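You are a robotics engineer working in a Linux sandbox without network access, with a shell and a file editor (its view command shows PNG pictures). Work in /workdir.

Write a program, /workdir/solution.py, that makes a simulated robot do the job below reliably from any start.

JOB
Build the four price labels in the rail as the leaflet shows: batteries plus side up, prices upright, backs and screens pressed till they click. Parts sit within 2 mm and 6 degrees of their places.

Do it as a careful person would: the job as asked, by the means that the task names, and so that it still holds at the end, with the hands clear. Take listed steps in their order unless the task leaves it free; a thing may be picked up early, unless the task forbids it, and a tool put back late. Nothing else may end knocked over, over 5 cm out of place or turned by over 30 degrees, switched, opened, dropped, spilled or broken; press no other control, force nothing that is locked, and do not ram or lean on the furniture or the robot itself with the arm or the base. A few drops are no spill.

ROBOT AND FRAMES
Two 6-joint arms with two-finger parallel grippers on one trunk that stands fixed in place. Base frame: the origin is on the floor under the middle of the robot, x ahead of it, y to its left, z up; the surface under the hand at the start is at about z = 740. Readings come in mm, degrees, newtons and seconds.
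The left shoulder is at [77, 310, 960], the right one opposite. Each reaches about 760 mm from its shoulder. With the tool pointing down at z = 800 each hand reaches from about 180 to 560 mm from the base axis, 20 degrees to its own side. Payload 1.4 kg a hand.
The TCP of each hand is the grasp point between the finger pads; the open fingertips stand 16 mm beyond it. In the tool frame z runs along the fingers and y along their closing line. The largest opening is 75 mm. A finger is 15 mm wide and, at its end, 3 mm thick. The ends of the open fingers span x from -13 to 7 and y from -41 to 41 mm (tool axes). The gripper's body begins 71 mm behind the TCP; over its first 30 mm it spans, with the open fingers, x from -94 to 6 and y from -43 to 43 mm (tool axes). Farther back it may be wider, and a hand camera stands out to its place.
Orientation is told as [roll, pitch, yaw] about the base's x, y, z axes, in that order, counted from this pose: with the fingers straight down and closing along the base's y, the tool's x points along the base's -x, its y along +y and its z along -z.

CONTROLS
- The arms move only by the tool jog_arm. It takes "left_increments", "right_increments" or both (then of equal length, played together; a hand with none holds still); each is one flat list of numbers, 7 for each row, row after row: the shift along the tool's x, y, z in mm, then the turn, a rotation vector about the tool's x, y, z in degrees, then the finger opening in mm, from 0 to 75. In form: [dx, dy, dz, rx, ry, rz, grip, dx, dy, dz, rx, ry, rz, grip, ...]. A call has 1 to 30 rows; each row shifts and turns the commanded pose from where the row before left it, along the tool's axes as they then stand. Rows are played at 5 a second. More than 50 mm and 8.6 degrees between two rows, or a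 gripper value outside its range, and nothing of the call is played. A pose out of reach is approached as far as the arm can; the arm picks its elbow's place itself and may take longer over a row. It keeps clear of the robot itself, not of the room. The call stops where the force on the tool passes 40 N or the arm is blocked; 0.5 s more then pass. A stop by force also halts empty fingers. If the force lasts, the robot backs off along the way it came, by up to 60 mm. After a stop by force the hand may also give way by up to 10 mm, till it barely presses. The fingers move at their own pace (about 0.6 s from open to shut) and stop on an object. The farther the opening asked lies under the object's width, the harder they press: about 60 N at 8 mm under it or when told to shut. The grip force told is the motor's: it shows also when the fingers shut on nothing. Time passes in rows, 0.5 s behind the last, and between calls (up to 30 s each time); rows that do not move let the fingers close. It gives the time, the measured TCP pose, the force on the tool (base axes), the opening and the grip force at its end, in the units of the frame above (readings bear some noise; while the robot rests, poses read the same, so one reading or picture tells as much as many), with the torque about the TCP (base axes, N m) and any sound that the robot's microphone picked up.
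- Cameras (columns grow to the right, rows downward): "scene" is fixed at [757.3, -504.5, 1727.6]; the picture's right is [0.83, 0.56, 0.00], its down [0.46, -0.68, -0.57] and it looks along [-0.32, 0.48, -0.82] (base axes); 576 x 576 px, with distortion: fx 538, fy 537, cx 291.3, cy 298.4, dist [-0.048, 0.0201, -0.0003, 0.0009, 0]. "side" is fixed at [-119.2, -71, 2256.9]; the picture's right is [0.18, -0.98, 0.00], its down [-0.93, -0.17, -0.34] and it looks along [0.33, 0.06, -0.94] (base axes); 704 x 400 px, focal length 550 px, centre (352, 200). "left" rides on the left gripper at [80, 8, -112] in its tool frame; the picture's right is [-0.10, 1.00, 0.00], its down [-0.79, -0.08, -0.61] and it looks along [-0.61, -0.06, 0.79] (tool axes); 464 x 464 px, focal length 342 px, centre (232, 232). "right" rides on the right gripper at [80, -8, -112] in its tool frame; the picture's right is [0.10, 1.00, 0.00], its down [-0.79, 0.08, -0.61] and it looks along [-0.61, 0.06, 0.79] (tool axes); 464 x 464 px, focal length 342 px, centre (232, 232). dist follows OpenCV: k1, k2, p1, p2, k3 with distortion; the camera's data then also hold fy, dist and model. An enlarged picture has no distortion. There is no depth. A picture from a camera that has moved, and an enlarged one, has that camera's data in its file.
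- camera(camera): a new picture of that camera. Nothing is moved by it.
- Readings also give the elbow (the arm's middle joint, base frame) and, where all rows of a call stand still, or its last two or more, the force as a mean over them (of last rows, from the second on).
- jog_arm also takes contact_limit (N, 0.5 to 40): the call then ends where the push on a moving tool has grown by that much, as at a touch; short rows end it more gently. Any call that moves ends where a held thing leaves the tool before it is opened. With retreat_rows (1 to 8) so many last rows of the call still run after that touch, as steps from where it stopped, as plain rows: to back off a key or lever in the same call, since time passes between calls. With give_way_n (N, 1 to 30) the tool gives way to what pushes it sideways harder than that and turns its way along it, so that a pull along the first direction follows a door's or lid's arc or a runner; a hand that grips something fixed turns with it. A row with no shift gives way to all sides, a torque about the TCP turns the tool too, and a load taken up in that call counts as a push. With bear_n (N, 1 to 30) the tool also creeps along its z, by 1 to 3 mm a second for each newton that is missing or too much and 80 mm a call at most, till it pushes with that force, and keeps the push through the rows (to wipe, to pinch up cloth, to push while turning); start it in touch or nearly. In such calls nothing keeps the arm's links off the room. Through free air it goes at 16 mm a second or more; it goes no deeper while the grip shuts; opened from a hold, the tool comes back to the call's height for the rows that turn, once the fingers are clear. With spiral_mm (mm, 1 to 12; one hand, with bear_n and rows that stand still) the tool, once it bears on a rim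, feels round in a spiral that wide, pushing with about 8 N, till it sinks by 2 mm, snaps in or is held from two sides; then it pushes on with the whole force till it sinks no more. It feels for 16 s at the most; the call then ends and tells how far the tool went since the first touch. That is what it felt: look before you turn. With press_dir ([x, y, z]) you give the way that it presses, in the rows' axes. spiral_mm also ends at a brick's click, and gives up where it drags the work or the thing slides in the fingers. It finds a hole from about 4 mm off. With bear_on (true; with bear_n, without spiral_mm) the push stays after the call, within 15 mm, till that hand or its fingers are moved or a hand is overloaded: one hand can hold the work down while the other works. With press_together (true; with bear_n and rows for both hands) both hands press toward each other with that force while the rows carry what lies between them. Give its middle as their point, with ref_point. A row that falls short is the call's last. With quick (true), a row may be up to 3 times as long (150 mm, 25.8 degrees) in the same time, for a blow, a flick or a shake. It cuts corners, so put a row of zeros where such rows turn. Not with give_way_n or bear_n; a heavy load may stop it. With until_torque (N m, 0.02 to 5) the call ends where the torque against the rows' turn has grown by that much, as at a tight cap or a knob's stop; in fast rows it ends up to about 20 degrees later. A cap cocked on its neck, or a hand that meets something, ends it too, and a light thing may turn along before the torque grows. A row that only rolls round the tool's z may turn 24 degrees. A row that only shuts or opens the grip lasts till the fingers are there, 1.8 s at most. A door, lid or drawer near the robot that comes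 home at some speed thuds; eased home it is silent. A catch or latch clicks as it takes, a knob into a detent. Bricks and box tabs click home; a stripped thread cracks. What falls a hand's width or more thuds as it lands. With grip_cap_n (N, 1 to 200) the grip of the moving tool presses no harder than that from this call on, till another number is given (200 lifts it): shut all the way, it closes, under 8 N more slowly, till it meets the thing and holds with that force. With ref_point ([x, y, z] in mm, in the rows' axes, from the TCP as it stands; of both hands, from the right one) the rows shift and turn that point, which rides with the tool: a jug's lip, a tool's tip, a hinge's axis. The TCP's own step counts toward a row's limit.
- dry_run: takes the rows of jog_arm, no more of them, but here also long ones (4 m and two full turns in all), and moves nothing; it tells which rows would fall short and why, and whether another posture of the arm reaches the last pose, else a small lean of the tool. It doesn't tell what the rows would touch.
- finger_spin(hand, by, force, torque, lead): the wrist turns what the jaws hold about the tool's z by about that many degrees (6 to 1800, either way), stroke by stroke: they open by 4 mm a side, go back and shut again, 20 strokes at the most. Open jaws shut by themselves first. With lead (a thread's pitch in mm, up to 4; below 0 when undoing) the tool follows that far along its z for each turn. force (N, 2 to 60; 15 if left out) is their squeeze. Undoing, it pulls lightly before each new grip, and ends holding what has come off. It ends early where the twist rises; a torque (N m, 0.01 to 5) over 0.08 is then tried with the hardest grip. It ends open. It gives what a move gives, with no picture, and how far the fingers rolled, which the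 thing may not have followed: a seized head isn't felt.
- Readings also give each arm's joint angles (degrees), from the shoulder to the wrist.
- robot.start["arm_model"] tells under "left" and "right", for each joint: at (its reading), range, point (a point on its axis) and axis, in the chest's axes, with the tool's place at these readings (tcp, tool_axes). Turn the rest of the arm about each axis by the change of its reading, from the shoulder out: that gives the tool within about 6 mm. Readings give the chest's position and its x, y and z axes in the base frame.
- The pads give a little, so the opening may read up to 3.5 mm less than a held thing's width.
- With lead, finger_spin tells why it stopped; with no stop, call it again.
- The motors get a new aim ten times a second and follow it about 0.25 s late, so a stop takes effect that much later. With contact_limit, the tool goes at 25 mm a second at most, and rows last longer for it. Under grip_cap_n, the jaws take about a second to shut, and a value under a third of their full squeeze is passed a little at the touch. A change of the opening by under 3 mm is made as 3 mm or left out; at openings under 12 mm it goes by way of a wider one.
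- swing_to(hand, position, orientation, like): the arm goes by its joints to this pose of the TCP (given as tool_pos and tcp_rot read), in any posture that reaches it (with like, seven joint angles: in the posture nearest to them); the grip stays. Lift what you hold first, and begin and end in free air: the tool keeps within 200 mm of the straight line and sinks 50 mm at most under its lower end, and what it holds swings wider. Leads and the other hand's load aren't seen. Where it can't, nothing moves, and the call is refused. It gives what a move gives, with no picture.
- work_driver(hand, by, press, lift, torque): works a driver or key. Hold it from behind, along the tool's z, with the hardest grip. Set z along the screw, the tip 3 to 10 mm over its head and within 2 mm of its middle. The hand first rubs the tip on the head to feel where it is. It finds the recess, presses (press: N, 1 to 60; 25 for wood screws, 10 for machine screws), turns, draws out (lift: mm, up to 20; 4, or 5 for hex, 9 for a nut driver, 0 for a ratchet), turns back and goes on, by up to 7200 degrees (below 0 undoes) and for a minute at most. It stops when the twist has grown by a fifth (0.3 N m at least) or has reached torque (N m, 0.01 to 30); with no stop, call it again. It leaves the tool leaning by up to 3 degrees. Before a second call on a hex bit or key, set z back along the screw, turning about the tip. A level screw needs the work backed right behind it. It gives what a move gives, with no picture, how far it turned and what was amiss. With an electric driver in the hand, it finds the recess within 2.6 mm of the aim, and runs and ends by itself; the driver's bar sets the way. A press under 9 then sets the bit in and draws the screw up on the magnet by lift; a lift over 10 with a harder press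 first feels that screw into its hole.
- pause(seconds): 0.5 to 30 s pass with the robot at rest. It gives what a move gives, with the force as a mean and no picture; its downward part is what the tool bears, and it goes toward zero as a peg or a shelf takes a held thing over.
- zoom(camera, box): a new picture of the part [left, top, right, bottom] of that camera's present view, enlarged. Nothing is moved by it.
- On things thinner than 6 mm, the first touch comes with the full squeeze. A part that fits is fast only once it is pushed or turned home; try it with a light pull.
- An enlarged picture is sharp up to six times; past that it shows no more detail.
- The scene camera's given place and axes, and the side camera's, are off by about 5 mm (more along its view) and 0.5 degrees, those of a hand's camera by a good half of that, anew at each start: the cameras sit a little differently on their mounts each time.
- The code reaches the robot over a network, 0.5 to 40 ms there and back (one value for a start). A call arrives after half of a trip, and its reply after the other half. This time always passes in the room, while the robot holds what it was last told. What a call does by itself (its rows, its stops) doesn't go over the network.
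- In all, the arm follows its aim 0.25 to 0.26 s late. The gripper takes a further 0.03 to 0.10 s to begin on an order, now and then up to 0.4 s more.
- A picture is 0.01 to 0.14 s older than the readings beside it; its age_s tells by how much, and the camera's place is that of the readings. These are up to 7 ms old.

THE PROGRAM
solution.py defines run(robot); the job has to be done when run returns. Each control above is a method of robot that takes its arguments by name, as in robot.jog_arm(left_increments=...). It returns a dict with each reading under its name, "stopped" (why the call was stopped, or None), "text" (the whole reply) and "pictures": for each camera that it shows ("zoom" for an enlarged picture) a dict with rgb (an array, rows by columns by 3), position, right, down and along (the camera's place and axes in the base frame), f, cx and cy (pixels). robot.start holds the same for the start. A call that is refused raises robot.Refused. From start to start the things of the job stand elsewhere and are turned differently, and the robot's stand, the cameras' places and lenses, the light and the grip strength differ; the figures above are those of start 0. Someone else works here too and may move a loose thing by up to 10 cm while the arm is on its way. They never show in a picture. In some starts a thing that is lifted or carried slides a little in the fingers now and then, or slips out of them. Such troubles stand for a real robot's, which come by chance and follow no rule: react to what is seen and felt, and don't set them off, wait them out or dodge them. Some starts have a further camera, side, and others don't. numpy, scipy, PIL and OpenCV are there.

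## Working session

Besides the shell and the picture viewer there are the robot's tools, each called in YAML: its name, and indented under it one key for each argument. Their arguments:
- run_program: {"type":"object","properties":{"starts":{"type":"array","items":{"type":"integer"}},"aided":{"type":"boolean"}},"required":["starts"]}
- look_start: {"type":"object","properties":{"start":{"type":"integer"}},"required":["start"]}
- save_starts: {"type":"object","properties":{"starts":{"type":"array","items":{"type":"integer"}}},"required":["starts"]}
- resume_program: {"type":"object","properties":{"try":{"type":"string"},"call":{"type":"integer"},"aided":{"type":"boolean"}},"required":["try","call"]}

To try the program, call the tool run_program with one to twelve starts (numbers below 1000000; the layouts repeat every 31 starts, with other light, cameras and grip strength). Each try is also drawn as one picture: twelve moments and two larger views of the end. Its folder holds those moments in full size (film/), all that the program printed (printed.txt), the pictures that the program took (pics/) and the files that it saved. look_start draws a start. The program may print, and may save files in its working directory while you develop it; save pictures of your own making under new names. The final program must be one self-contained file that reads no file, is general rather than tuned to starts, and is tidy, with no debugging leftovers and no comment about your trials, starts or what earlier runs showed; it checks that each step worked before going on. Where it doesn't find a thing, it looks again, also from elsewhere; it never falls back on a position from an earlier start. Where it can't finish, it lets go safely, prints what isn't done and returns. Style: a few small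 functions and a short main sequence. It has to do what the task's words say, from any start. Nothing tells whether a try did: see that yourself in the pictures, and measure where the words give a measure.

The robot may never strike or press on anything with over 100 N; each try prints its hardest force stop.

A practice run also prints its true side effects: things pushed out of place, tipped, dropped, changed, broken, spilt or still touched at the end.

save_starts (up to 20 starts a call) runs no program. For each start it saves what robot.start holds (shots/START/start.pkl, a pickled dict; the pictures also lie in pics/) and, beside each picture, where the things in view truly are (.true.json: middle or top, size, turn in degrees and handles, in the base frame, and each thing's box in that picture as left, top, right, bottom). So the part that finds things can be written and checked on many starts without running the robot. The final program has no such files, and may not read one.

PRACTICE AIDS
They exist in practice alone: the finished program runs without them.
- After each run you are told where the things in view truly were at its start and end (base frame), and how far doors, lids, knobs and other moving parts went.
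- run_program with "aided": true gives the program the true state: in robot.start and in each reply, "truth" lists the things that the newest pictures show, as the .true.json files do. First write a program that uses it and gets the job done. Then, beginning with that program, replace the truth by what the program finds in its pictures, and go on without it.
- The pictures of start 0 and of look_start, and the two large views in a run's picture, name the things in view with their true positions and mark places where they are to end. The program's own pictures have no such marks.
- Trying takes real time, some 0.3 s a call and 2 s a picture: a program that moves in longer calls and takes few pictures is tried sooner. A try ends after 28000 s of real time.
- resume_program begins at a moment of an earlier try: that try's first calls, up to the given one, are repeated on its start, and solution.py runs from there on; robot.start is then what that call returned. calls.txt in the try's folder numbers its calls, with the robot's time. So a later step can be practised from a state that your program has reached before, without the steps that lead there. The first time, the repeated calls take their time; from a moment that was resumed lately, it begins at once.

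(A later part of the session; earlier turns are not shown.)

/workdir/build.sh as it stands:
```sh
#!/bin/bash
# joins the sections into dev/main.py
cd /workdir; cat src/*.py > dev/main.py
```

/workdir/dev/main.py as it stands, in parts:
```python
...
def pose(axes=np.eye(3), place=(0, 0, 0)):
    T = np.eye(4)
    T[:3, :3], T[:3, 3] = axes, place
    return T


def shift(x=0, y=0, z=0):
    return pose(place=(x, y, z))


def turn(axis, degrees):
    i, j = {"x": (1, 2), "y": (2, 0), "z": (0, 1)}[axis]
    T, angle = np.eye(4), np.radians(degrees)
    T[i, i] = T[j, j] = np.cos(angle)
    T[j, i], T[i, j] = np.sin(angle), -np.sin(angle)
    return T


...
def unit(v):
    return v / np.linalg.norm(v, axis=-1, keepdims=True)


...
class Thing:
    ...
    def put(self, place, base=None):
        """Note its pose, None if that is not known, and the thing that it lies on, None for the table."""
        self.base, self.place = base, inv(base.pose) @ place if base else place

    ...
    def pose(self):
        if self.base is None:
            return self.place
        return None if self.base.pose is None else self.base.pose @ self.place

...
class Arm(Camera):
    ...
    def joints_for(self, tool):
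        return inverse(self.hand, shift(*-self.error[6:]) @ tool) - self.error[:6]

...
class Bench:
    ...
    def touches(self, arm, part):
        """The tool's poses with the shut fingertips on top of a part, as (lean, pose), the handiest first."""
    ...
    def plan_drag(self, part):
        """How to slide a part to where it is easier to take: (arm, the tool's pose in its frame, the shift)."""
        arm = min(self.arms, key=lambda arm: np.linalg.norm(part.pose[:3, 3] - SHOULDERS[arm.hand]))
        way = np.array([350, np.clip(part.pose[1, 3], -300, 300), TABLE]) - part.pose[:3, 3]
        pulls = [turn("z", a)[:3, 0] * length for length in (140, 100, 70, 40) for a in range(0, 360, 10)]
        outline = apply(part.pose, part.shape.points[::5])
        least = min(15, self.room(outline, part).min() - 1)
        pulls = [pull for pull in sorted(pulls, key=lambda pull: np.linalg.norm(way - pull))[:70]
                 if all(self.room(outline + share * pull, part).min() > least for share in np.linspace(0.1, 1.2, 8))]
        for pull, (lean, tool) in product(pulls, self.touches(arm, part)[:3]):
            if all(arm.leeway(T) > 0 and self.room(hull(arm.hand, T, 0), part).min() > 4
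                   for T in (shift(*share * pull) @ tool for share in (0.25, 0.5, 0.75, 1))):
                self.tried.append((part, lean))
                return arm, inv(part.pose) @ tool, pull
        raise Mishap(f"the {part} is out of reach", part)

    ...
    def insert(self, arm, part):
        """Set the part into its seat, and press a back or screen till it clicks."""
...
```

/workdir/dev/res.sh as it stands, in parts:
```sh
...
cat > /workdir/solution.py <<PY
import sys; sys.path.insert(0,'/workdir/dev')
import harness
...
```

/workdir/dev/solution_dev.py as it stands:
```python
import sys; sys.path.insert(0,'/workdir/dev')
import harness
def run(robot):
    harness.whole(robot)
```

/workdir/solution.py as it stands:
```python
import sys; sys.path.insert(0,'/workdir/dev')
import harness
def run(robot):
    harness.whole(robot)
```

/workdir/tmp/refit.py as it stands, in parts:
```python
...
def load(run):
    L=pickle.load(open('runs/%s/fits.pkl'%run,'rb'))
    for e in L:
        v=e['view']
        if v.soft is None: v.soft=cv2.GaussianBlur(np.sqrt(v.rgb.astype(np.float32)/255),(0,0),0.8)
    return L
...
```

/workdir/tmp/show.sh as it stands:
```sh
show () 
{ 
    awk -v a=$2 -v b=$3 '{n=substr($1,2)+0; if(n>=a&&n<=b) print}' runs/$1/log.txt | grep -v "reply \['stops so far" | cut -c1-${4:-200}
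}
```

run_program:
  starts: [225,227,228,229,230,231]
  aided: true

```text
start 225: the program ran to its end; ended at 807 s after 387 calls; force stops 0; side effects: none; picture: runs/083_start225/film.png
truly, at the start (base frame, mm): label rail middle [469.0, 97.0, 751.0], turned -92.0 degrees; coin battery middle [569.0, 178.0, 759.0], turned -87.0 degrees; coin battery middle [572.0, 118.0, 759.0], turned -87.0 degrees; coin battery middle [575.0, 58.0, 759.0], turned -87.0 degrees; coin battery middle [579.0, -2.0, 759.0], turned -87.0 degrees; green label back middle [479.0, 392.0, 751.0], turned 34.0 degrees; green label screen middle [549.0, -215.0, 746.0], turned -156.0 degrees; white label back middle [724.0, 447.0, 751.0], turned 134.0 degrees; white label screen middle [257.0, -321.0, 746.0], turned -4.0 degrees; red label back middle [438.0, 504.0, 751.0], turned 106.0 degrees; red label screen middle [338.0, 39.0, 746.0], turned -70.0 degrees; yellow label back middle [370.0, 324.0, 751.0], turned 94.0 degrees; yellow label screen middle [432.0, -238.0, 746.0], turned 59.0 degrees; battery board middle [574.0, 88.0, 748.0], turned -87.0 degrees; leaflet middle [736.0, 109.0, 873.0], turned -97.0 degrees
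truly, at the end (base frame, mm): label rail middle [469.0, 97.0, 751.0], turned -92.0 degrees; coin battery middle [472.0, 143.0, 774.0], turned -138.0 degrees; coin battery middle [467.0, 45.0, 774.0], turned -154.0 degrees; coin battery middle [464.0, -47.0, 774.0], turned -33.0 degrees; green label back middle [475.0, 247.0, 767.0], turned -92.0 degrees; green label screen middle [475.0, 247.0, 777.0], turned -93.0 degrees; white label back middle [471.0, 143.0, 767.0], turned 87.0 degrees; white label screen middle [471.0, 143.0, 777.0], turned -93.0 degrees; red label back middle [467.0, 45.0, 767.0], turned -93.0 degrees; red label screen middle [467.0, 45.0, 777.0], turned -93.0 degrees; yellow label back middle [463.0, -47.0, 767.0], turned 87.0 degrees; yellow label screen middle [463.0, -47.0, 777.0], turned -93.0 degrees; end cap middle [443.0, -607.0, 754.0], turned 0.0 degrees
55:review back; 63:white back is out of reach.; 82:drag | 106 pictures, 855 s

start 227: the program ran to its end; ended at 733 s after 381 calls; force stops 0; side effects: none; picture: runs/083_start227/film.png
truly, at the start (base frame, mm): label rail middle [345.0, -68.0, 751.0], turned -68.0 degrees; coin battery middle [504.0, 7.0, 759.0], turned -90.0 degrees; coin battery middle [504.0, -53.0, 759.0], turned -90.0 degrees; coin battery middle [504.0, -113.0, 759.0], turned -90.0 degrees; coin battery middle [504.0, -173.0, 759.0], turned -90.0 degrees; green label back middle [612.0, 310.0, 751.0], turned -97.0 degrees; green label screen middle [280.0, -518.0, 746.0], turned -66.0 degrees; white label back middle [464.0, 217.0, 751.0], turned -14.0 degrees; white label screen middle [422.0, -359.0, 746.0], turned -103.0 degrees; red label back middle [396.0,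 327.0, 751.0], turned -5.0 degrees; red label screen middle [330.0, -323.0, 746.0], turned 122.0 degrees; yellow label back middle [354.0, 185.0, 751.0], turned 5.0 degrees; yellow label screen middle [553.0, -344.0, 746.0], turned 101.0 degrees; battery board middle [504.0, -83.0, 748.0], turned -90.0 degrees; leaflet middle [647.0, -14.0, 873.0], turned -90.0 degrees
truly, at the end (base frame, mm): label rail middle [345.0, -68.0, 751.0], turned -68.0 degrees; coin battery middle [289.0, 71.0, 774.0], turned -24.0 degrees; coin battery middle [328.0, -26.0, 774.0], turned 97.0 degrees; coin battery middle [364.0, -116.0, 774.0], turned -82.0 degrees; coin battery middle [398.0, -202.0, 774.0], turned -81.0 degrees; green label back middle [289.0, 71.0, 767.0], turned 111.0 degrees; green label screen middle [289.0, 71.0, 777.0], turned -69.0 degrees; white label back middle [328.0, -25.0, 767.0], turned -69.0 degrees; white label screen middle [328.0, -25.0, 777.0], turned -68.0 degrees; red label back middle [364.0, -116.0, 767.0], turned -69.0 degrees; red label screen middle [364.0, -116.0, 777.0], turned -69.0 degrees; yellow label back middle [398.0, -202.0, 767.0], turned 111.0 degrees; yellow label screen middle [398.0, -202.0, 777.0], turned -69.0 degrees; battery board middle [500.0, -83.0, 748.0], turned -91.0 degrees
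46:drag | 103 pictures, 801 s

start 228: the program ran to its end; ended at 902 s after 419 calls; force stops 0; side effects: none; picture: runs/083_start228/film.png
truly, at the start (base frame, mm): label rail middle [429.0, 171.0, 751.0], turned -87.0 degrees; coin battery middle [534.0, 186.0, 759.0], turned -93.0 degrees; coin battery middle [531.0, 127.0, 759.0], turned -93.0 degrees; coin battery middle [528.0, 67.0, 759.0], turned -93.0 degrees; coin battery middle [526.0, 7.0, 759.0], turned -93.0 degrees; green label back middle [286.0, 432.0, 751.0], turned -169.0 degrees; green label screen middle [282.0, 151.0, 746.0], turned 42.0 degrees; white label back middle [310.0, 306.0, 751.0], turned 109.0 degrees; white label screen middle [469.0, -120.0, 746.0], turned 59.0 degrees; red label back middle [603.0, 356.0, 751.0], turned -60.0 degrees; red label screen middle [411.0, -274.0, 746.0], turned 160.0 degrees; yellow label back middle [397.0, 515.0, 751.0], turned -116.0 degrees; yellow label screen middle [517.0, -361.0, 746.0], turned -6.0 degrees; battery board middle [530.0, 97.0, 748.0], turned -93.0 degrees; leaflet middle [681.0, 80.0, 873.0], turned -92.0 degrees
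truly, at the end (base frame, mm): label rail middle [429.0, 171.0, 751.0], turned -87.0 degrees; coin battery middle [422.0, 321.0, 774.0], turned -77.0 degrees; coin battery middle [427.0, 217.0, 774.0], turned 93.0 degrees; coin battery middle [432.0, 119.0, 774.0], turned -148.0 degrees; coin battery middle [435.0, 27.0, 774.0], turned -23.0 degrees; green label back middle [422.0, 321.0, 767.0], turned 93.0 degrees; green label screen middle [422.0, 321.0, 777.0], turned -88.0 degrees; white label back middle [427.0, 217.0, 767.0], turned 92.0 degrees; white label screen middle [427.0, 217.0, 777.0], turned -88.0 degrees; red label back middle [431.0, 119.0, 767.0], turned -88.0 degrees; red label screen middle [431.0, 119.0, 777.0], turned -88.0 degrees; yellow label back middle [436.0, 27.0, 767.0], turned 92.0 degrees; yellow label screen middle [436.0, 27.0, 777.0], turned -88.0 degrees; end cap middle [393.0, -607.0, 754.0], turned 0.0 degrees; battery board middle [529.0, 97.0, 748.0], turned -92.0 degrees
55:review back; 102:review back; 130:review back; 161:nudge; 167:nudge; 173:nudge; 309:review screen | 99 pictures, 962 s

start 229: the program ran to its end; ended at 692 s after 341 calls; force stops 0; side effects: none; picture: runs/083_start229/film.png
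truly, at the start (base frame, mm): label rail middle [415.0, 43.0, 751.0], turned -91.0 degrees; coin battery middle [552.0, 138.0, 759.0], turned -103.0 degrees; coin battery middle [539.0, 79.0, 759.0], turned -103.0 degrees; coin battery middle [525.0, 21.0, 759.0], turned -103.0 degrees; coin battery middle [512.0, -38.0, 759.0], turned -103.0 degrees; green label back middle [354.0, 482.0, 751.0], turned -119.0 degrees; green label screen middle [297.0, -19.0, 746.0], turned 77.0 degrees; white label back middle [242.0, 303.0, 751.0], turned -55.0 degrees; white label screen middle [526.0, -134.0, 746.0], turned 166.0 degrees; red label back middle [476.0, 488.0, 751.0], turned -25.0 degrees; red label screen middle [400.0, -241.0, 746.0], turned 122.0 degrees; yellow label back middle [311.0, 153.0, 751.0], turned -61.0 degrees; yellow label screen middle [550.0, -373.0, 746.0], turned 105.0 degrees; battery board middle [532.0, 50.0, 748.0], turned -103.0 degrees; leaflet middle [695.0, 6.0, 873.0], turned -91.0 degrees
truly, at the end (base frame, mm): label rail middle [415.0, 43.0, 751.0], turned -91.0 degrees; coin battery middle [418.0, 193.0, 774.0], turned -78.0 degrees; coin battery middle [416.0, 89.0, 774.0], turned -62.0 degrees; coin battery middle [415.0, -9.0, 774.0], turned -166.0 degrees; coin battery middle [412.0, -101.0, 774.0], turned -152.0 degrees; green label back middle [418.0, 193.0, 767.0], turned 88.0 degrees; green label screen middle [418.0, 193.0, 777.0], turned -92.0 degrees; white label back middle [416.0, 89.0, 767.0], turned -91.0 degrees; white label screen middle [416.0, 89.0, 777.0], turned -91.0 degrees; red label back middle [414.0, -9.0, 767.0], turned -91.0 degrees; red label screen middle [414.0, -9.0, 777.0], turned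 -92.0 degrees; yellow label back middle [413.0, -101.0, 767.0], turned -91.0 degrees; yellow label screen middle [413.0, -101.0, 777.0], turned -91.0 degrees; end cap middle [393.0, -657.0, 754.0], turned 0.0 degrees; battery board middle [531.0, 49.0, 748.0], turned -103.0 degrees
75:review back; 104:review back; 136:review back; 224:nudge | 85 pictures, 768 s

start 230: the program ran to its end; ended at 690 s after 347 calls; force stops 0; side effects: none; picture: runs/083_start230/film.png
truly, at the start (base frame, mm): label rail middle [415.0, 41.0, 751.0], turned -92.0 degrees; coin battery middle [511.0, 165.0, 759.0], turned -89.0 degrees; coin battery middle [513.0, 105.0, 759.0], turned -89.0 degrees; coin battery middle [514.0, 45.0, 759.0], turned -89.0 degrees; coin battery middle [515.0, -15.0, 759.0], turned -89.0 degrees; green label back middle [424.0, 330.0, 751.0], turned 10.0 degrees; green label screen middle [643.0, -287.0, 746.0], turned -71.0 degrees; white label back middle [247.0, 74.0, 751.0], turned -129.0 degrees; white label screen middle [517.0, -182.0, 746.0], turned -107.0 degrees; red label back middle [504.0, 463.0, 751.0], turned 140.0 degrees; red label screen middle [244.0, -229.0, 746.0], turned 135.0 degrees; yellow label back middle [219.0, 298.0, 751.0], turned -169.0 degrees; yellow label screen middle [502.0, -427.0, 746.0], turned 74.0 degrees; battery board middle [513.0, 75.0, 748.0], turned -89.0 degrees; leaflet middle [698.0, 64.0, 873.0], turned -86.0 degrees
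truly, at the end (base frame, mm): label rail middle [415.0, 41.0, 751.0], turned -92.0 degrees; coin battery middle [419.0, 191.0, 774.0], turned -92.0 degrees; coin battery middle [416.0, 88.0, 774.0], turned -64.0 degrees; coin battery middle [413.0, -11.0, 774.0], turned -120.0 degrees; coin battery middle [410.0, -102.0, 774.0], turned -155.0 degrees; green label back middle [419.0, 191.0, 767.0], turned -92.0 degrees; green label screen middle [419.0, 191.0, 777.0], turned -92.0 degrees; white label back middle [416.0, 87.0, 767.0], turned 88.0 degrees; white label screen middle [416.0, 87.0, 777.0], turned -92.0 degrees; red label back middle [413.0, -11.0, 767.0], turned 88.0 degrees; red label screen middle [413.0, -11.0, 777.0], turned -92.0 degrees; yellow label back middle [411.0, -103.0, 767.0], turned -92.0 degrees; yellow label screen middle [411.0, -103.0, 777.0], turned -92.0 degrees; battery board middle [512.0, 74.0, 748.0], turned -89.0 degrees; end cap middle [393.0, -657.0, 754.0], turned 0.0 degrees
237:drag; 240:green screen does not look as it should.; 242:drag | 94 pictures, 765 s

start 231: the program ran to its end; ended at 664 s after 342 calls; force stops 0; side effects: none; picture: runs/083_start231/film.png
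truly, at the start (base frame, mm): label rail middle [418.0, -84.0, 751.0], turned -86.0 degrees; coin battery middle [556.0, 4.0, 759.0], turned -91.0 degrees; coin battery middle [555.0, -56.0, 759.0], turned -91.0 degrees; coin battery middle [554.0, -116.0, 759.0], turned -91.0 degrees; coin battery middle [553.0, -175.0, 759.0], turned -91.0 degrees; green label back middle [627.0, 251.0, 751.0], turned 177.0 degrees; green label screen middle [427.0, -374.0, 746.0], turned -151.0 degrees; white label back middle [457.0, 300.0, 751.0], turned -16.0 degrees; white label screen middle [639.0, -333.0, 746.0], turned 176.0 degrees; red label back middle [516.0, 133.0, 751.0], turned 0.0 degrees; red label screen middle [228.0, -115.0, 746.0], turned -155.0 degrees; yellow label back middle [254.0, 170.0, 751.0], turned 35.0 degrees; yellow label screen middle [532.0, -435.0, 746.0], turned -55.0 degrees; battery board middle [555.0, -86.0, 748.0], turned -91.0 degrees
truly, at the end (base frame, mm): label rail middle [418.0, -84.0, 751.0], turned -86.0 degrees; coin battery middle [409.0, 66.0, 774.0], turned -149.0 degrees; coin battery middle [415.0, -38.0, 774.0], turned 93.0 degrees; coin battery middle [422.0, -136.0, 774.0], turned 92.0 degrees; coin battery middle [427.0, -228.0, 774.0], turned -98.0 degrees; green label back middle [409.0, 65.0, 767.0], turned 93.0 degrees; green label screen middle [409.0, 65.0, 777.0], turned -87.0 degrees; white label back middle [415.0, -38.0, 767.0], turned -87.0 degrees; white label screen middle [415.0, -38.0, 777.0], turned -86.0 degrees; red label back middle [422.0, -136.0, 767.0], turned 93.0 degrees; red label screen middle [422.0, -136.0, 777.0], turned -87.0 degrees; yellow label back middle [428.0, -228.0,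 767.0], turned -87.0 degrees; yellow label screen middle [428.0, -228.0, 777.0], turned -87.0 degrees; battery board middle [554.0, -86.0, 748.0], turned -91.0 degrees
107:review back; 297:review screen | 86 pictures, 731 s
```

```bash
cd /workdir && source tmp/show.sh; show 083_start225 14 100 170 | grep -e "white" -e drag -e slide -e '!!' -e "push 8" | cut -c1-160; echo; show 083_start228 150 180 170 | grep -v " am " | cut -c1-170; echo; show 083_start230 235 250 150 | cut -c1-150
```

```text
[24 14] found white label's back 0.64 [735.3 460.4 741. -45.8] true [([724.0, 447.0, 751.0], 134.0, 0)]
[25 14] found white label's screen 0.90 [ 264.6 -314.1 739.5 -3.8] true [([257.0, -321.0, 746.0], -4.0, 0)]
[63 127] PLAN white label's back [735.3 460.4 740. -45.8] true [([724.0, 447.0, 751.0], 134.0, 0)] None
[63 127] !! Mishap: the white label's back is out of reach.
[66 132] scan scene ["white label's back"]
[70 132] scan side ["white label's back"]
[75 140] scan scene ["white label's back"]
[77 140] scan side ["white label's back"]
[80 140] scan left ["white label's back"]
[82 140] found white label's back 0.78 [728. 456.5 737.7 134. ] true [([724.0, 447.0, 751.0], 134.0, 0)]
[82 140] PLAN white label's back [728. 456.5 740. 134. ] true [([724.0, 447.0, 751.0], 134.0, 0)] None
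[82 140] drag left [24.4 9.6 28.3] [ 13.7 76.6 42.8 25.7 -15.9 -91. ] [-131.6 -47.9 0. ]
[87 154] sight white label's back 0.75 [-13.2 -2.7 2.4 -1. 0.5 -0.1] err [ 0.8 0.1 -0.2 -4.8 1.3 2.3 -16.4 2.1 3.1]
[87 154] slide [-131.6 -47.9 0. ]
[89 159] push 8 off [ 1.3 2.6 0.1 -0. 0.1 0.3] F [-13.3, -2.7, 13.0]
[91 165] scan scene ["white label's back"]
[93 165] found white label's back 0.63 [604.3 409.2 744.8 135.2] true [([593.0, 404.0, 751.0], 135.0, 0)]
[93 165] PLAN white label's back [604.3 409.2 740. -44.8] true [([593.0, 404.0, 751.0], 135.0, 0)] ('left', 'tilt 40', None)
[96 176] sight white label's back 0.71 [-1.5 -4. -0.2 -0.2 -0.1 0.2] err [ 0.7 0. -0.1 -4.9 1.3 2.3 -15.3 3. 3. ]

[151 330] held 0.74 [ 1.5 0. 11.9 0. 0. 0. ] over seat [ 1.6 -0.6 22. 0. -0.2 -0.2] true [ 4.8 0.6 23. 179. 1. ]
[151 330] sight rail 0.73 [-4.4 0.2 -1.1 0.3 0. -0. ] err [ 0.3 0.1 -0.1 -3.5 0.7 0.5 -18.2 2.5 4.2]
[154 337] held 0.93 [ 1.5 -0.2 11.9 0. 0. -0. ] over seat [-0.7 0.4 7.9 0.1 0.2 0. ] true [ -2.1 2. 7. -180. 1. ]
[154 337] sight rail 0.74 [-0.2 -0.5 0.4 0. 0.2 0.1] err [ 0.3 0.1 -0.1 -3.4 0.7 0.5 -18. 2.9 3.8]
[155 340] push 3 off [ 0.3 2.6 -5.1 -0.7 0.8 0.5] F [-1.5, 0.6, 9.9]
[158 343] review green label's battery
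[161 347] sight rail 0.68 [-0. -0.1 -0.5 -0.1 -0.3 -0.1] err [ 0.2 0.1 -0.1 -3.5 0.6 0.4 -18. 2.9 4.1]
[161 347] plus 0.59
[161 347] inspect 4.6 due 0 [-2.6 3.8 2.6 1.4 0.3 32. ] true [ -1.9 5. -1. -180. 14. ]
[161 347] slide [-11.6 -8.8 0. ]
[163 359] push 8 off [ 0.4 0.7 -3.4 -0.4 0.7 0.3] F [0.5, -0.5, 13.0]
[167 363] sight rail 0.69 [ 0.6 0.3 2.2 -0.1 -0.3 0.2] err [ 0.2 0. -0.1 -3.4 0.6 0.4 -18. 3.1 3.5]
[167 363] plus 0.58
[167 363] inspect 3.3 due 0 [ -1.4 3. 3.3 1.4 -0.6 152. ] true [ -2. 4. -1. -180. 14.]
[167 363] slide [-11.7 -6.5 0. ]
[169 375] push 8 off [-0.5 0.6 -1.7 -0.4 0.5 0.6] F [1.3, -0.5, 11.5]
[173 380] sight rail 0.68 [-0.5 0.5 0. 0.1 0.1 0.1] err [ 0.1 -0. -0.1 -3.4 0.6 0.4 -18. 3.1 3. ]
[173 380] plus 0.58
[173 380] inspect 3.2 due 0 [ -1. 3. 3.1 0. 1.9 -140. ] true [ -2. 4. -1. -180. 13.]
[173 380] slide [-12.2 -4.9 0. ]
[175 392] push 8 off [-0.2 1. -1.7 -0.4 0.5 0.3] F [1.0, -1.6, 12.4]
[179 396] sight rail 0.70 [ 0.2 -0.6 -0.1 0.1 -0.1 -0. ] err [ 0.1 -0.1 -0.1 -3.3 0.5 0.4 -17.8 3.1 2.8]
[179 396] plus 0.58
[179 396] inspect 3.9 due 0 [ -2.1 3.3 2.6 1.8 -0.1 100. ] true [ -2. 4. -1. -180. 13.]
[179 396] PLAN green label's battery [420.5 325.2 774. 88.2] true [([425.0, 323.0, 776.0], 93.0, 13), ([531.0, 127.0, 759.0], -92.0, 0), ([528.0, 67.0, 759.0], -92.0, 0),

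[237 460] sight rail 0.67 [-1.5 -2.1 1.3 0. -0.1 0.3] err [ 0. 0. 0.1 0.3 -0. -2.8 3.4 0.1 -0.2]
[237 460] plus 0.42
[237 460] inspect 0.3 due 0 [ 0.1 -0.2 0. 0. 0. 0. ] true [ -0.9 -0. 0. -63. 0. ]
[237 460] PLAN green label's screen [ 644.3 -287.7 740. -70.9] true [([643.0, -287.0, 746.0], -71.0, 0)] None
[237 460] drag right [-2. -6.3 27.5] [ 1.2 62.6 60.4 26.6 0. 2.8] [-140. 0. 0.]
[239 472] am [ 2.9 -1.4 -0.5 0.4 0.5 0.2] sag 0.5
[240 472] sight green label's screen 0.88 [ 2.6 6.5 -8.1 -1.4 -0.6 -1. ] err [ 0. -0.2 0. 0.2 -0.2 -2.8 1.5 -0.9 -1.3]
[240 472] !! Mishap: the green label's screen does not look as it should.
[240 472] scan scene ["green label's screen"]
[242 472] found green label's screen 0.76 [ 644.9 -286.9 739.5 -70.8] true [([643.0, -287.0, 746.0], -71.0, 0)]
[242 472] PLAN green label's screen [ 644.9 -286.9 740. -70.8] true [([643.0, -287.0, 746.0], -71.0, 0)] None
[242 472] drag right [-2.8 -6.3 27.3] [ 4.9 61.3 64.8 23.8 2. -39.1] [-140. 0. 0.]
[244 480] am [-1.2 0.9 0.3 -0.2 -0.2 -0.1] sag 0.4
[245 480] sight green label's screen 0.92 [ 3.8 -0.9 0.2 0.9 -0. -0.5] err [ 0.1 -0.2 0.1 0.4 -0.2 -2.9 2.5 -0.1 -1.3]
[245 480] slide [-140. 0. 0.]
[246 484] am [ 1.6 1.6 0.7 -0. 0.1 -0.1] sag 0.5
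[247 485] push 8 off [ 1.5 2.4 0. -0.3 0.1 0.3] F [-6.4, -0.1, 13.2]
[249 491] scan scene ["green label's screen"]
```

```bash
cd /workdir && python - <<'E'
def sub(path,old,new):
    s=open(path).read();assert s.count(old)==1,(path,old,s.count(old));open(path,'w').write(s.replace(old,new))
sub('src/f_job.py','''        pulls = [turn("z", a)[:3, 0] * length''','''        if not self.touches(arm, part):  # it may lie a little nearer than it seems from afar
            part.put(shift(*12 * unit(way)) @ part.pose, part.base)
        pulls = [turn("z", a)[:3, 0] * length''')
E
./build.sh; ls runs/083_start225/state_* | sort -V | head -5; python - <<'E'
import sys,pickle,time
sys.path.insert(0,'/workdir/dev')
from main import *
np.set_printoptions(precision=1,suppress=True)
for dx in (0,5,10,15):
    b=pickle.load(open('/workdir/runs/083_start225/state_63.pkl','rb'));p=b.parts[1];p.put(shift(dx)@p.pose)
    t=time.time()
    try:
        a,g,pull=b.plan_drag(p);print(dx,p.pose[:3,3],a.joints_for(p.pose@g),pull,time.time()-t)
    except Mishap as m: print(dx,m)
E
```

```text
runs/083_start225/state_25.pkl
runs/083_start225/state_55.pkl
runs/083_start225/state_63.pkl
runs/083_start225/state_66.pkl
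runs/083_start225/state_91.pkl
0 [724.3 455.8 740. ] [ 9.5 77.5 41.9 25.8 -3.6 85.7] [-131.6  -47.9    0. ] 0.8343887329101562
5 [729.2 455.9 740. ] [ 13.6  77.   41.9  26.1 -15.9 -91. ] [-131.6  -47.9    0. ] 0.8323802947998047
10 the white label's back is out of reach
15 the white label's back is out of reach
```

```bash
cd /workdir && awk 'length>120' dev/main.py | wc -l && cp dev/solution_dev.py solution.py && rm -rf tmp/src_083 && cp -r src tmp/src_083 && df -h /workdir | tail -1
```

```text
0
/dev/vda        252G   17G   65G  21% /
```

run_program:
  starts: [232,233,234,235,236,237,238,239]
  aided: true

```text
start 232: the program ran to its end; ended at 663 s after 336 calls; force stops 0; side effects: none; picture: runs/084_start232/film.png
truly, at the start (base frame, mm): label rail middle [471.0, -58.0, 751.0], turned -90.0 degrees; coin battery middle [549.0, 80.0, 759.0], turned -88.0 degrees; coin battery middle [551.0, 20.0, 759.0], turned -88.0 degrees; coin battery middle [553.0, -40.0, 759.0], turned -88.0 degrees; coin battery middle [556.0, -100.0, 759.0], turned -88.0 degrees; green label back middle [333.0, 264.0, 751.0], turned -130.0 degrees; green label screen middle [346.0, -94.0, 746.0], turned 100.0 degrees; white label back middle [532.0, 277.0, 751.0], turned -133.0 degrees; white label screen middle [576.0, -276.0, 746.0], turned 153.0 degrees; red label back middle [441.0, 394.0, 751.0], turned -158.0 degrees; red label screen middle [276.0, -209.0, 746.0], turned -53.0 degrees; yellow label back middle [380.0, 60.0, 751.0], turned 104.0 degrees; yellow label screen middle [623.0, -388.0, 746.0], turned 160.0 degrees; battery board middle [552.0, -10.0, 748.0], turned -88.0 degrees
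truly, at the end (base frame, mm): label rail middle [471.0, -58.0, 751.0], turned -90.0 degrees; coin battery middle [471.0, 92.0, 774.0], turned -151.0 degrees; coin battery middle [471.0, -12.0, 774.0], turned -136.0 degrees; coin battery middle [471.0, -110.0, 774.0], turned -1.0 degrees; coin battery middle [471.0, -202.0, 774.0], turned 41.0 degrees; green label back middle [471.0, 92.0, 767.0], turned 89.0 degrees; green label screen middle [471.0, 92.0, 777.0], turned -91.0 degrees; white label back middle [471.0, -12.0, 767.0], turned 90.0 degrees; white label screen middle [471.0, -12.0, 777.0], turned -90.0 degrees; red label back middle [471.0, -110.0, 767.0], turned -91.0 degrees; red label screen middle [471.0, -110.0, 777.0], turned -90.0 degrees; yellow label back middle [471.0, -202.0, 767.0], turned 89.0 degrees; yellow label screen middle [471.0, -202.0, 777.0], turned -91.0 degrees
 | 84 pictures, 731 s

start 233: the program ran to its end; ended at 671 s after 348 calls; force stops 0; side effects: none; picture: runs/084_start233/film.png
truly, at the start (base frame, mm): label rail middle [401.0, 36.0, 751.0], turned 79.0 degrees; coin battery middle [566.0, 186.0, 759.0], turned -79.0 degrees; coin battery middle [577.0, 127.0, 759.0], turned -79.0 degrees; coin battery middle [588.0, 68.0, 759.0], turned -79.0 degrees; coin battery middle [600.0, 9.0, 759.0], turned -79.0 degrees; green label back middle [427.0, 492.0, 751.0], turned -171.0 degrees; green label screen middle [363.0, -335.0, 746.0], turned 70.0 degrees; white label back middle [548.0, 297.0, 751.0], turned -152.0 degrees; white label screen middle [549.0, -187.0, 746.0], turned 25.0 degrees; red label back middle [439.0, 362.0, 751.0], turned 147.0 degrees; red label screen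 middle [508.0, -282.0, 746.0], turned 169.0 degrees; yellow label back middle [662.0, 416.0, 751.0], turned -98.0 degrees; yellow label screen middle [700.0, -283.0, 746.0], turned 163.0 degrees; battery board middle [583.0, 97.0, 748.0], turned -79.0 degrees
truly, at the end (base frame, mm): label rail middle [401.0, 36.0, 751.0], turned 79.0 degrees; coin battery middle [428.0, 178.0, 774.0], turned -87.0 degrees; coin battery middle [412.0, 87.0, 774.0], turned -164.0 degrees; coin battery middle [392.0, -9.0, 774.0], turned -129.0 degrees; coin battery middle [373.0, -111.0, 774.0], turned -131.0 degrees; green label back middle [373.0, -111.0, 767.0], turned 79.0 degrees; green label screen middle [373.0, -111.0, 777.0], turned 79.0 degrees; white label back middle [392.0, -9.0, 767.0], turned 79.0 degrees; white label screen middle [392.0, -9.0, 777.0], turned 78.0 degrees; red label back middle [411.0, 87.0, 767.0], turned 78.0 degrees; red label screen middle [411.0, 87.0, 777.0], turned 78.0 degrees; yellow label back middle [429.0, 177.0, 767.0], turned -101.0 degrees; yellow label screen middle [429.0, 177.0, 777.0], turned 78.0 degrees; end cap middle [443.0, -657.0, 754.0], turned 0.0 degrees
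39:green back is not where it was expected.; 99:drag | 91 pictures, 737 s

start 234: the program ran to its end; ended at 709 s after 368 calls; force stops 0; side effects: none; picture: runs/084_start234/film.png
truly, at the start (base frame, mm): label rail middle [474.0, -102.0, 751.0], turned -90.0 degrees; coin battery middle [574.0, 22.0, 759.0], turned -97.0 degrees; coin battery middle [567.0, -38.0, 759.0], turned -97.0 degrees; coin battery middle [559.0, -97.0, 759.0], turned -97.0 degrees; coin battery middle [552.0, -157.0, 759.0], turned -97.0 degrees; green label back middle [534.0, 176.0, 751.0], turned -168.0 degrees; green label screen middle [575.0, -423.0, 746.0], turned -4.0 degrees; white label back middle [346.0, 243.0, 751.0], turned -30.0 degrees; white label screen middle [312.0, -82.0, 746.0], turned 172.0 degrees; red label back middle [637.0, 229.0, 751.0], turned 174.0 degrees; red label screen middle [539.0, -540.0, 746.0], turned -158.0 degrees; yellow label back middle [572.0, 388.0, 751.0], turned 157.0 degrees; yellow label screen middle [430.0, -430.0, 746.0], turned -62.0 degrees; battery board middle [563.0, -68.0, 748.0], turned -97.0 degrees; leaflet middle [745.0, -140.0, 873.0], turned -79.0 degrees
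truly, at the end (base frame, mm): label rail middle [474.0, -102.0, 751.0], turned -90.0 degrees; green label back middle [474.0, 48.0, 767.0], turned 89.0 degrees; green label screen middle [474.0, 48.0, 777.0], turned -91.0 degrees; white label back middle [474.0, -56.0, 767.0], turned 90.0 degrees; white label screen middle [474.0, -56.0, 777.0], turned -90.0 degrees; red label back middle [474.0, -154.0, 767.0], turned -90.0 degrees; red label screen middle [474.0, -154.0, 777.0], turned -90.0 degrees; yellow label back middle [474.0, -246.0, 767.0], turned 90.0 degrees; yellow label screen middle [474.0, -246.0, 777.0], turned -91.0 degrees
 | 90 pictures, 772 s

start 235: the program ran to its end; ended at 774 s after 380 calls; force stops 0; side effects: none; picture: runs/084_start235/film.png
truly, at the start (base frame, mm): label rail middle [475.0, -36.0, 751.0], turned -91.0 degrees; coin battery middle [567.0, -31.0, 759.0], turned -90.0 degrees; coin battery middle [567.0, -91.0, 759.0], turned -90.0 degrees; coin battery middle [568.0, -151.0, 759.0], turned -90.0 degrees; coin battery middle [568.0, -211.0, 759.0], turned -90.0 degrees; green label back middle [279.0, 74.0, 751.0], turned -149.0 degrees; green label screen middle [556.0, -404.0, 746.0], turned -141.0 degrees; white label back middle [462.0, 281.0, 751.0], turned -149.0 degrees; white label screen middle [402.0, -330.0, 746.0], turned -57.0 degrees; red label back middle [371.0, 266.0, 751.0], turned -79.0 degrees; red label screen middle [564.0, -312.0, 746.0], turned 86.0 degrees; yellow label back middle [352.0, -21.0, 751.0], turned -149.0 degrees; yellow label screen middle [715.0, -364.0, 746.0], turned 37.0 degrees; battery board middle [568.0, -121.0, 748.0], turned -90.0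 degrees; end cap middle [443.0, -757.0, 754.0], turned 0.0 degrees; leaflet middle [738.0, -45.0, 873.0], turned -83.0 degrees
truly, at the end (base frame, mm): label rail middle [475.0, -36.0, 751.0], turned -91.0 degrees; coin battery middle [477.0, 114.0, 774.0], turned 163.0 degrees; coin battery middle [476.0, 10.0, 774.0], turned -30.0 degrees; coin battery middle [474.0, -88.0, 774.0], turned 14.0 degrees; coin battery middle [473.0, -180.0, 774.0], turned -120.0 degrees; green label back middle [478.0, 114.0, 767.0], turned 89.0 degrees; green label screen middle [478.0, 114.0, 777.0], turned -91.0 degrees; white label back middle [476.0, 10.0, 767.0], turned 89.0 degrees; white label screen middle [476.0, 10.0, 777.0], turned -91.0 degrees; red label back middle [474.0, -88.0, 767.0], turned 89.0 degrees; red label screen middle [474.0, -88.0, 777.0], turned -91.0 degrees; yellow label back middle [473.0, -180.0, 767.0], turned -91.0 degrees; yellow label screen middle [473.0, -180.0, 777.0], turned -91.0 degrees; battery board middle [568.0, -121.0, 748.0], turned -90.0 degrees
351:drag | 94 pictures, 845 s

start 236: the program ran to its end; ended at 682 s after 348 calls; force stops 0; side effects: none; picture: runs/084_start236/film.png
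truly, at the start (base frame, mm): label rail middle [406.0, -84.0, 751.0], turned -86.0 degrees; coin battery middle [507.0, 73.0, 759.0], turned -80.0 degrees; coin battery middle [518.0, 13.0, 759.0], turned -80.0 degrees; coin battery middle [528.0, -46.0, 759.0], turned -80.0 degrees; coin battery middle [539.0, -105.0, 759.0], turned -80.0 degrees; green label back middle [388.0, 199.0, 751.0], turned 10.0 degrees; green label screen middle [630.0, -394.0, 746.0], turned -25.0 degrees; white label back middle [274.0, 95.0, 751.0], turned 5.0 degrees; white label screen middle [282.0, -334.0, 746.0], turned 124.0 degrees; red label back middle [511.0, 171.0, 751.0], turned -155.0 degrees; red label screen middle [525.0, -224.0, 746.0], turned 124.0 degrees; yellow label back middle [414.0, 429.0, 751.0], turned -112.0 degrees; yellow label screen middle [421.0, -368.0, 746.0], turned -75.0 degrees; battery board middle [523.0, -16.0, 748.0], turned -80.0 degrees
truly, at the end (base frame, mm): label rail middle [406.0, -84.0, 751.0], turned -86.0 degrees; coin battery middle [394.0, 66.0, 774.0], turned 121.0 degrees; coin battery middle [403.0, -38.0, 774.0], turned -131.0 degrees; coin battery middle [410.0, -136.0, 774.0], turned -128.0 degrees; coin battery middle [417.0, -227.0, 774.0], turned 64.0 degrees; green label back middle [394.0, 66.0, 767.0], turned -86.0 degrees; green label screen middle [394.0, 66.0, 777.0], turned -86.0 degrees; white label back middle [402.0, -38.0, 767.0], turned 94.0 degrees; white label screen middle [402.0, -38.0, 777.0], turned -86.0 degrees; red label back middle [410.0, -136.0, 767.0], turned 94.0 degrees; red label screen middle [410.0, -136.0, 777.0], turned -86.0 degrees; yellow label back middle [417.0, -227.0,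 767.0], turned -86.0 degrees; yellow label screen middle [417.0, -227.0, 777.0], turned -86.0 degrees
 | 85 pictures, 736 s

start 237: the program ran to its end; ended at 753 s after 392 calls; force stops 0; side effects: none; picture: runs/084_start237/film.png
truly, at the start (base frame, mm): label rail middle [428.0, 73.0, 751.0], turned -92.0 degrees; coin battery middle [518.0, 79.0, 759.0], turned -92.0 degrees; coin battery middle [516.0, 19.0, 759.0], turned -92.0 degrees; coin battery middle [514.0, -41.0, 759.0], turned -92.0 degrees; coin battery middle [512.0, -101.0, 759.0], turned -92.0 degrees; green label back middle [267.0, 142.0, 751.0], turned -110.0 degrees; green label screen middle [254.0, -163.0, 746.0], turned -161.0 degrees; white label back middle [294.0, 365.0, 751.0], turned -175.0 degrees; white label screen middle [313.0, -246.0, 746.0], turned 19.0 degrees; red label back middle [655.0, 355.0, 751.0], turned -61.0 degrees; red label screen middle [527.0, -356.0, 746.0], turned 14.0 degrees; yellow label back middle [395.0, 370.0, 751.0], turned 117.0 degrees; yellow label screen middle [511.0, -266.0, 746.0], turned -30.0 degrees; battery board middle [515.0, -11.0, 748.0], turned -92.0 degrees; leaflet middle [732.0, 17.0, 873.0], turned -75.0 degrees
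truly, at the end (base frame, mm): label rail middle [428.0, 73.0, 751.0], turned -92.0 degrees; coin battery middle [433.0, 223.0, 774.0], turned 103.0 degrees; coin battery middle [430.0, 119.0, 774.0], turned -154.0 degrees; coin battery middle [426.0, 21.0, 774.0], turned 70.0 degrees; coin battery middle [422.0, -71.0, 774.0], turned -121.0 degrees; green label back middle [433.0, 223.0, 767.0], turned 88.0 degrees; green label screen middle [433.0, 223.0, 777.0], turned -93.0 degrees; white label back middle [429.0, 119.0, 767.0], turned 88.0 degrees; white label screen middle [429.0, 119.0, 777.0], turned -92.0 degrees; red label back middle [426.0, 21.0, 767.0], turned -92.0 degrees; red label screen middle [426.0, 21.0, 777.0], turned -92.0 degrees; yellow label back middle [423.0, -71.0, 767.0], turned 88.0 degrees; yellow label screen middle [423.0, -71.0, 777.0], turned -93.0 degrees
66:review back; 92:drag | 101 pictures, 836 s

start 238: the program ran to its end; ended at 705 s after 354 calls; force stops 0; side effects: none; picture: runs/084_start238/film.png
truly, at the start (base frame, mm): label rail middle [421.0, -8.0, 751.0], turned -90.0 degrees; coin battery middle [503.0, 102.0, 759.0], turned -89.0 degrees; coin battery middle [504.0, 42.0, 759.0], turned -89.0 degrees; coin battery middle [505.0, -18.0, 759.0], turned -89.0 degrees; coin battery middle [506.0, -78.0, 759.0], turned -89.0 degrees; green label back middle [410.0, 363.0, 751.0], turned 62.0 degrees; green label screen middle [326.0, -215.0, 746.0], turned -130.0 degrees; white label back middle [296.0, 106.0, 751.0], turned -76.0 degrees; white label screen middle [619.0, -263.0, 746.0], turned -171.0 degrees; red label back middle [513.0, 274.0, 751.0], turned -144.0 degrees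; red label screen middle [445.0, -424.0, 746.0], turned -14.0 degrees; yellow label back middle [413.0, 477.0, 751.0], turned 127.0 degrees; yellow label screen middle [614.0, -344.0, 746.0], turned 18.0 degrees; battery board middle [504.0, 12.0, 748.0], turned -89.0 degrees
truly, at the end (base frame, mm): label rail middle [421.0, -8.0, 751.0], turned -90.0 degrees; coin battery middle [421.0, 142.0, 774.0], turned -63.0 degrees; coin battery middle [421.0, 38.0, 774.0], turned 103.0 degrees; coin battery middle [421.0, -60.0, 774.0], turned 70.0 degrees; coin battery middle [421.0, -152.0, 774.0], turned -118.0 degrees; green label back middle [421.0, 142.0, 767.0], turned -91.0 degrees; green label screen middle [421.0, 142.0, 777.0], turned -91.0 degrees; white label back middle [421.0, 38.0, 767.0], turned -90.0 degrees; white label screen middle [421.0, 38.0, 777.0], turned -90.0 degrees; red label back middle [421.0, -60.0, 767.0], turned 90.0 degrees; red label screen middle [421.0, -60.0, 777.0], turned -90.0 degrees; yellow label back middle [421.0, -152.0, 767.0], turned 90.0 degrees; yellow label screen middle [421.0, -152.0, 777.0], turned -90.0 degrees
 | 89 pictures, 784 s

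start 239: the program ran to its end; ended at 709 s after 363 calls; force stops 0; side effects: none; picture: runs/084_start239/film.png
truly, at the start (base frame, mm): label rail middle [432.0, 69.0, 751.0], turned -90.0 degrees; coin battery middle [509.0, 182.0, 759.0], turned -90.0 degrees; coin battery middle [509.0, 122.0, 759.0], turned -90.0 degrees; coin battery middle [509.0, 62.0, 759.0], turned -90.0 degrees; coin battery middle [509.0, 2.0, 759.0], turned -90.0 degrees; green label back middle [472.0, 335.0, 751.0], turned 120.0 degrees; green label screen middle [465.0, -179.0, 746.0], turned -175.0 degrees; white label back middle [329.0, 412.0, 751.0], turned 79.0 degrees; white label screen middle [252.0, -241.0, 746.0], turned 75.0 degrees; red label back middle [481.0, 486.0, 751.0], turned 168.0 degrees; red label screen middle [303.0, -85.0, 746.0], turned -44.0 degrees; yellow label back middle [554.0, 561.0, 751.0], turned -18.0 degrees; yellow label screen middle [665.0, -269.0, 746.0], turned 152.0 degrees; battery board middle [509.0, 92.0, 748.0], turned -90.0 degrees
truly, at the end (base frame, mm): label rail middle [432.0, 69.0, 751.0], turned -90.0 degrees; coin battery middle [432.0, 115.0, 774.0], turned -65.0 degrees; coin battery middle [433.0, 17.0, 774.0], turned -104.0 degrees; coin battery middle [434.0, -75.0, 774.0], turned -30.0 degrees; green label back middle [431.0, 219.0, 767.0], turned 90.0 degrees; green label screen middle [431.0, 219.0, 777.0], turned -90.0 degrees; white label back middle [432.0, 115.0, 767.0], turned -90.0 degrees; white label screen middle [432.0, 115.0, 777.0], turned -90.0 degrees; red label back middle [433.0, 17.0, 767.0], turned 90.0 degrees; red label screen middle [433.0, 17.0, 777.0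], turned -90.0 degrees; yellow label back middle [434.0, -75.0, 767.0], turned -90.0 degrees; yellow label screen middle [434.0, -75.0, 777.0], turned -90.0 degrees; end cap middle [393.0, -607.0, 754.0], turned 0.0 degrees; battery board middle [507.0, 92.0, 748.0], turned -89.0 degrees
56:review back; 331:drag | 94 pictures, 795 s
```

```bash
cd /workdir && ./build.sh && cp dev/main.py solution.py && cp solution.py tmp/solution_085.py && grep -n -i -E "truth|open\(|pickle|harness|/workdir|debug|TODO" solution.py; md5sum solution.py
```

```text
17ebc6a2a8a8552a04b6a35500a90121  solution.py
```

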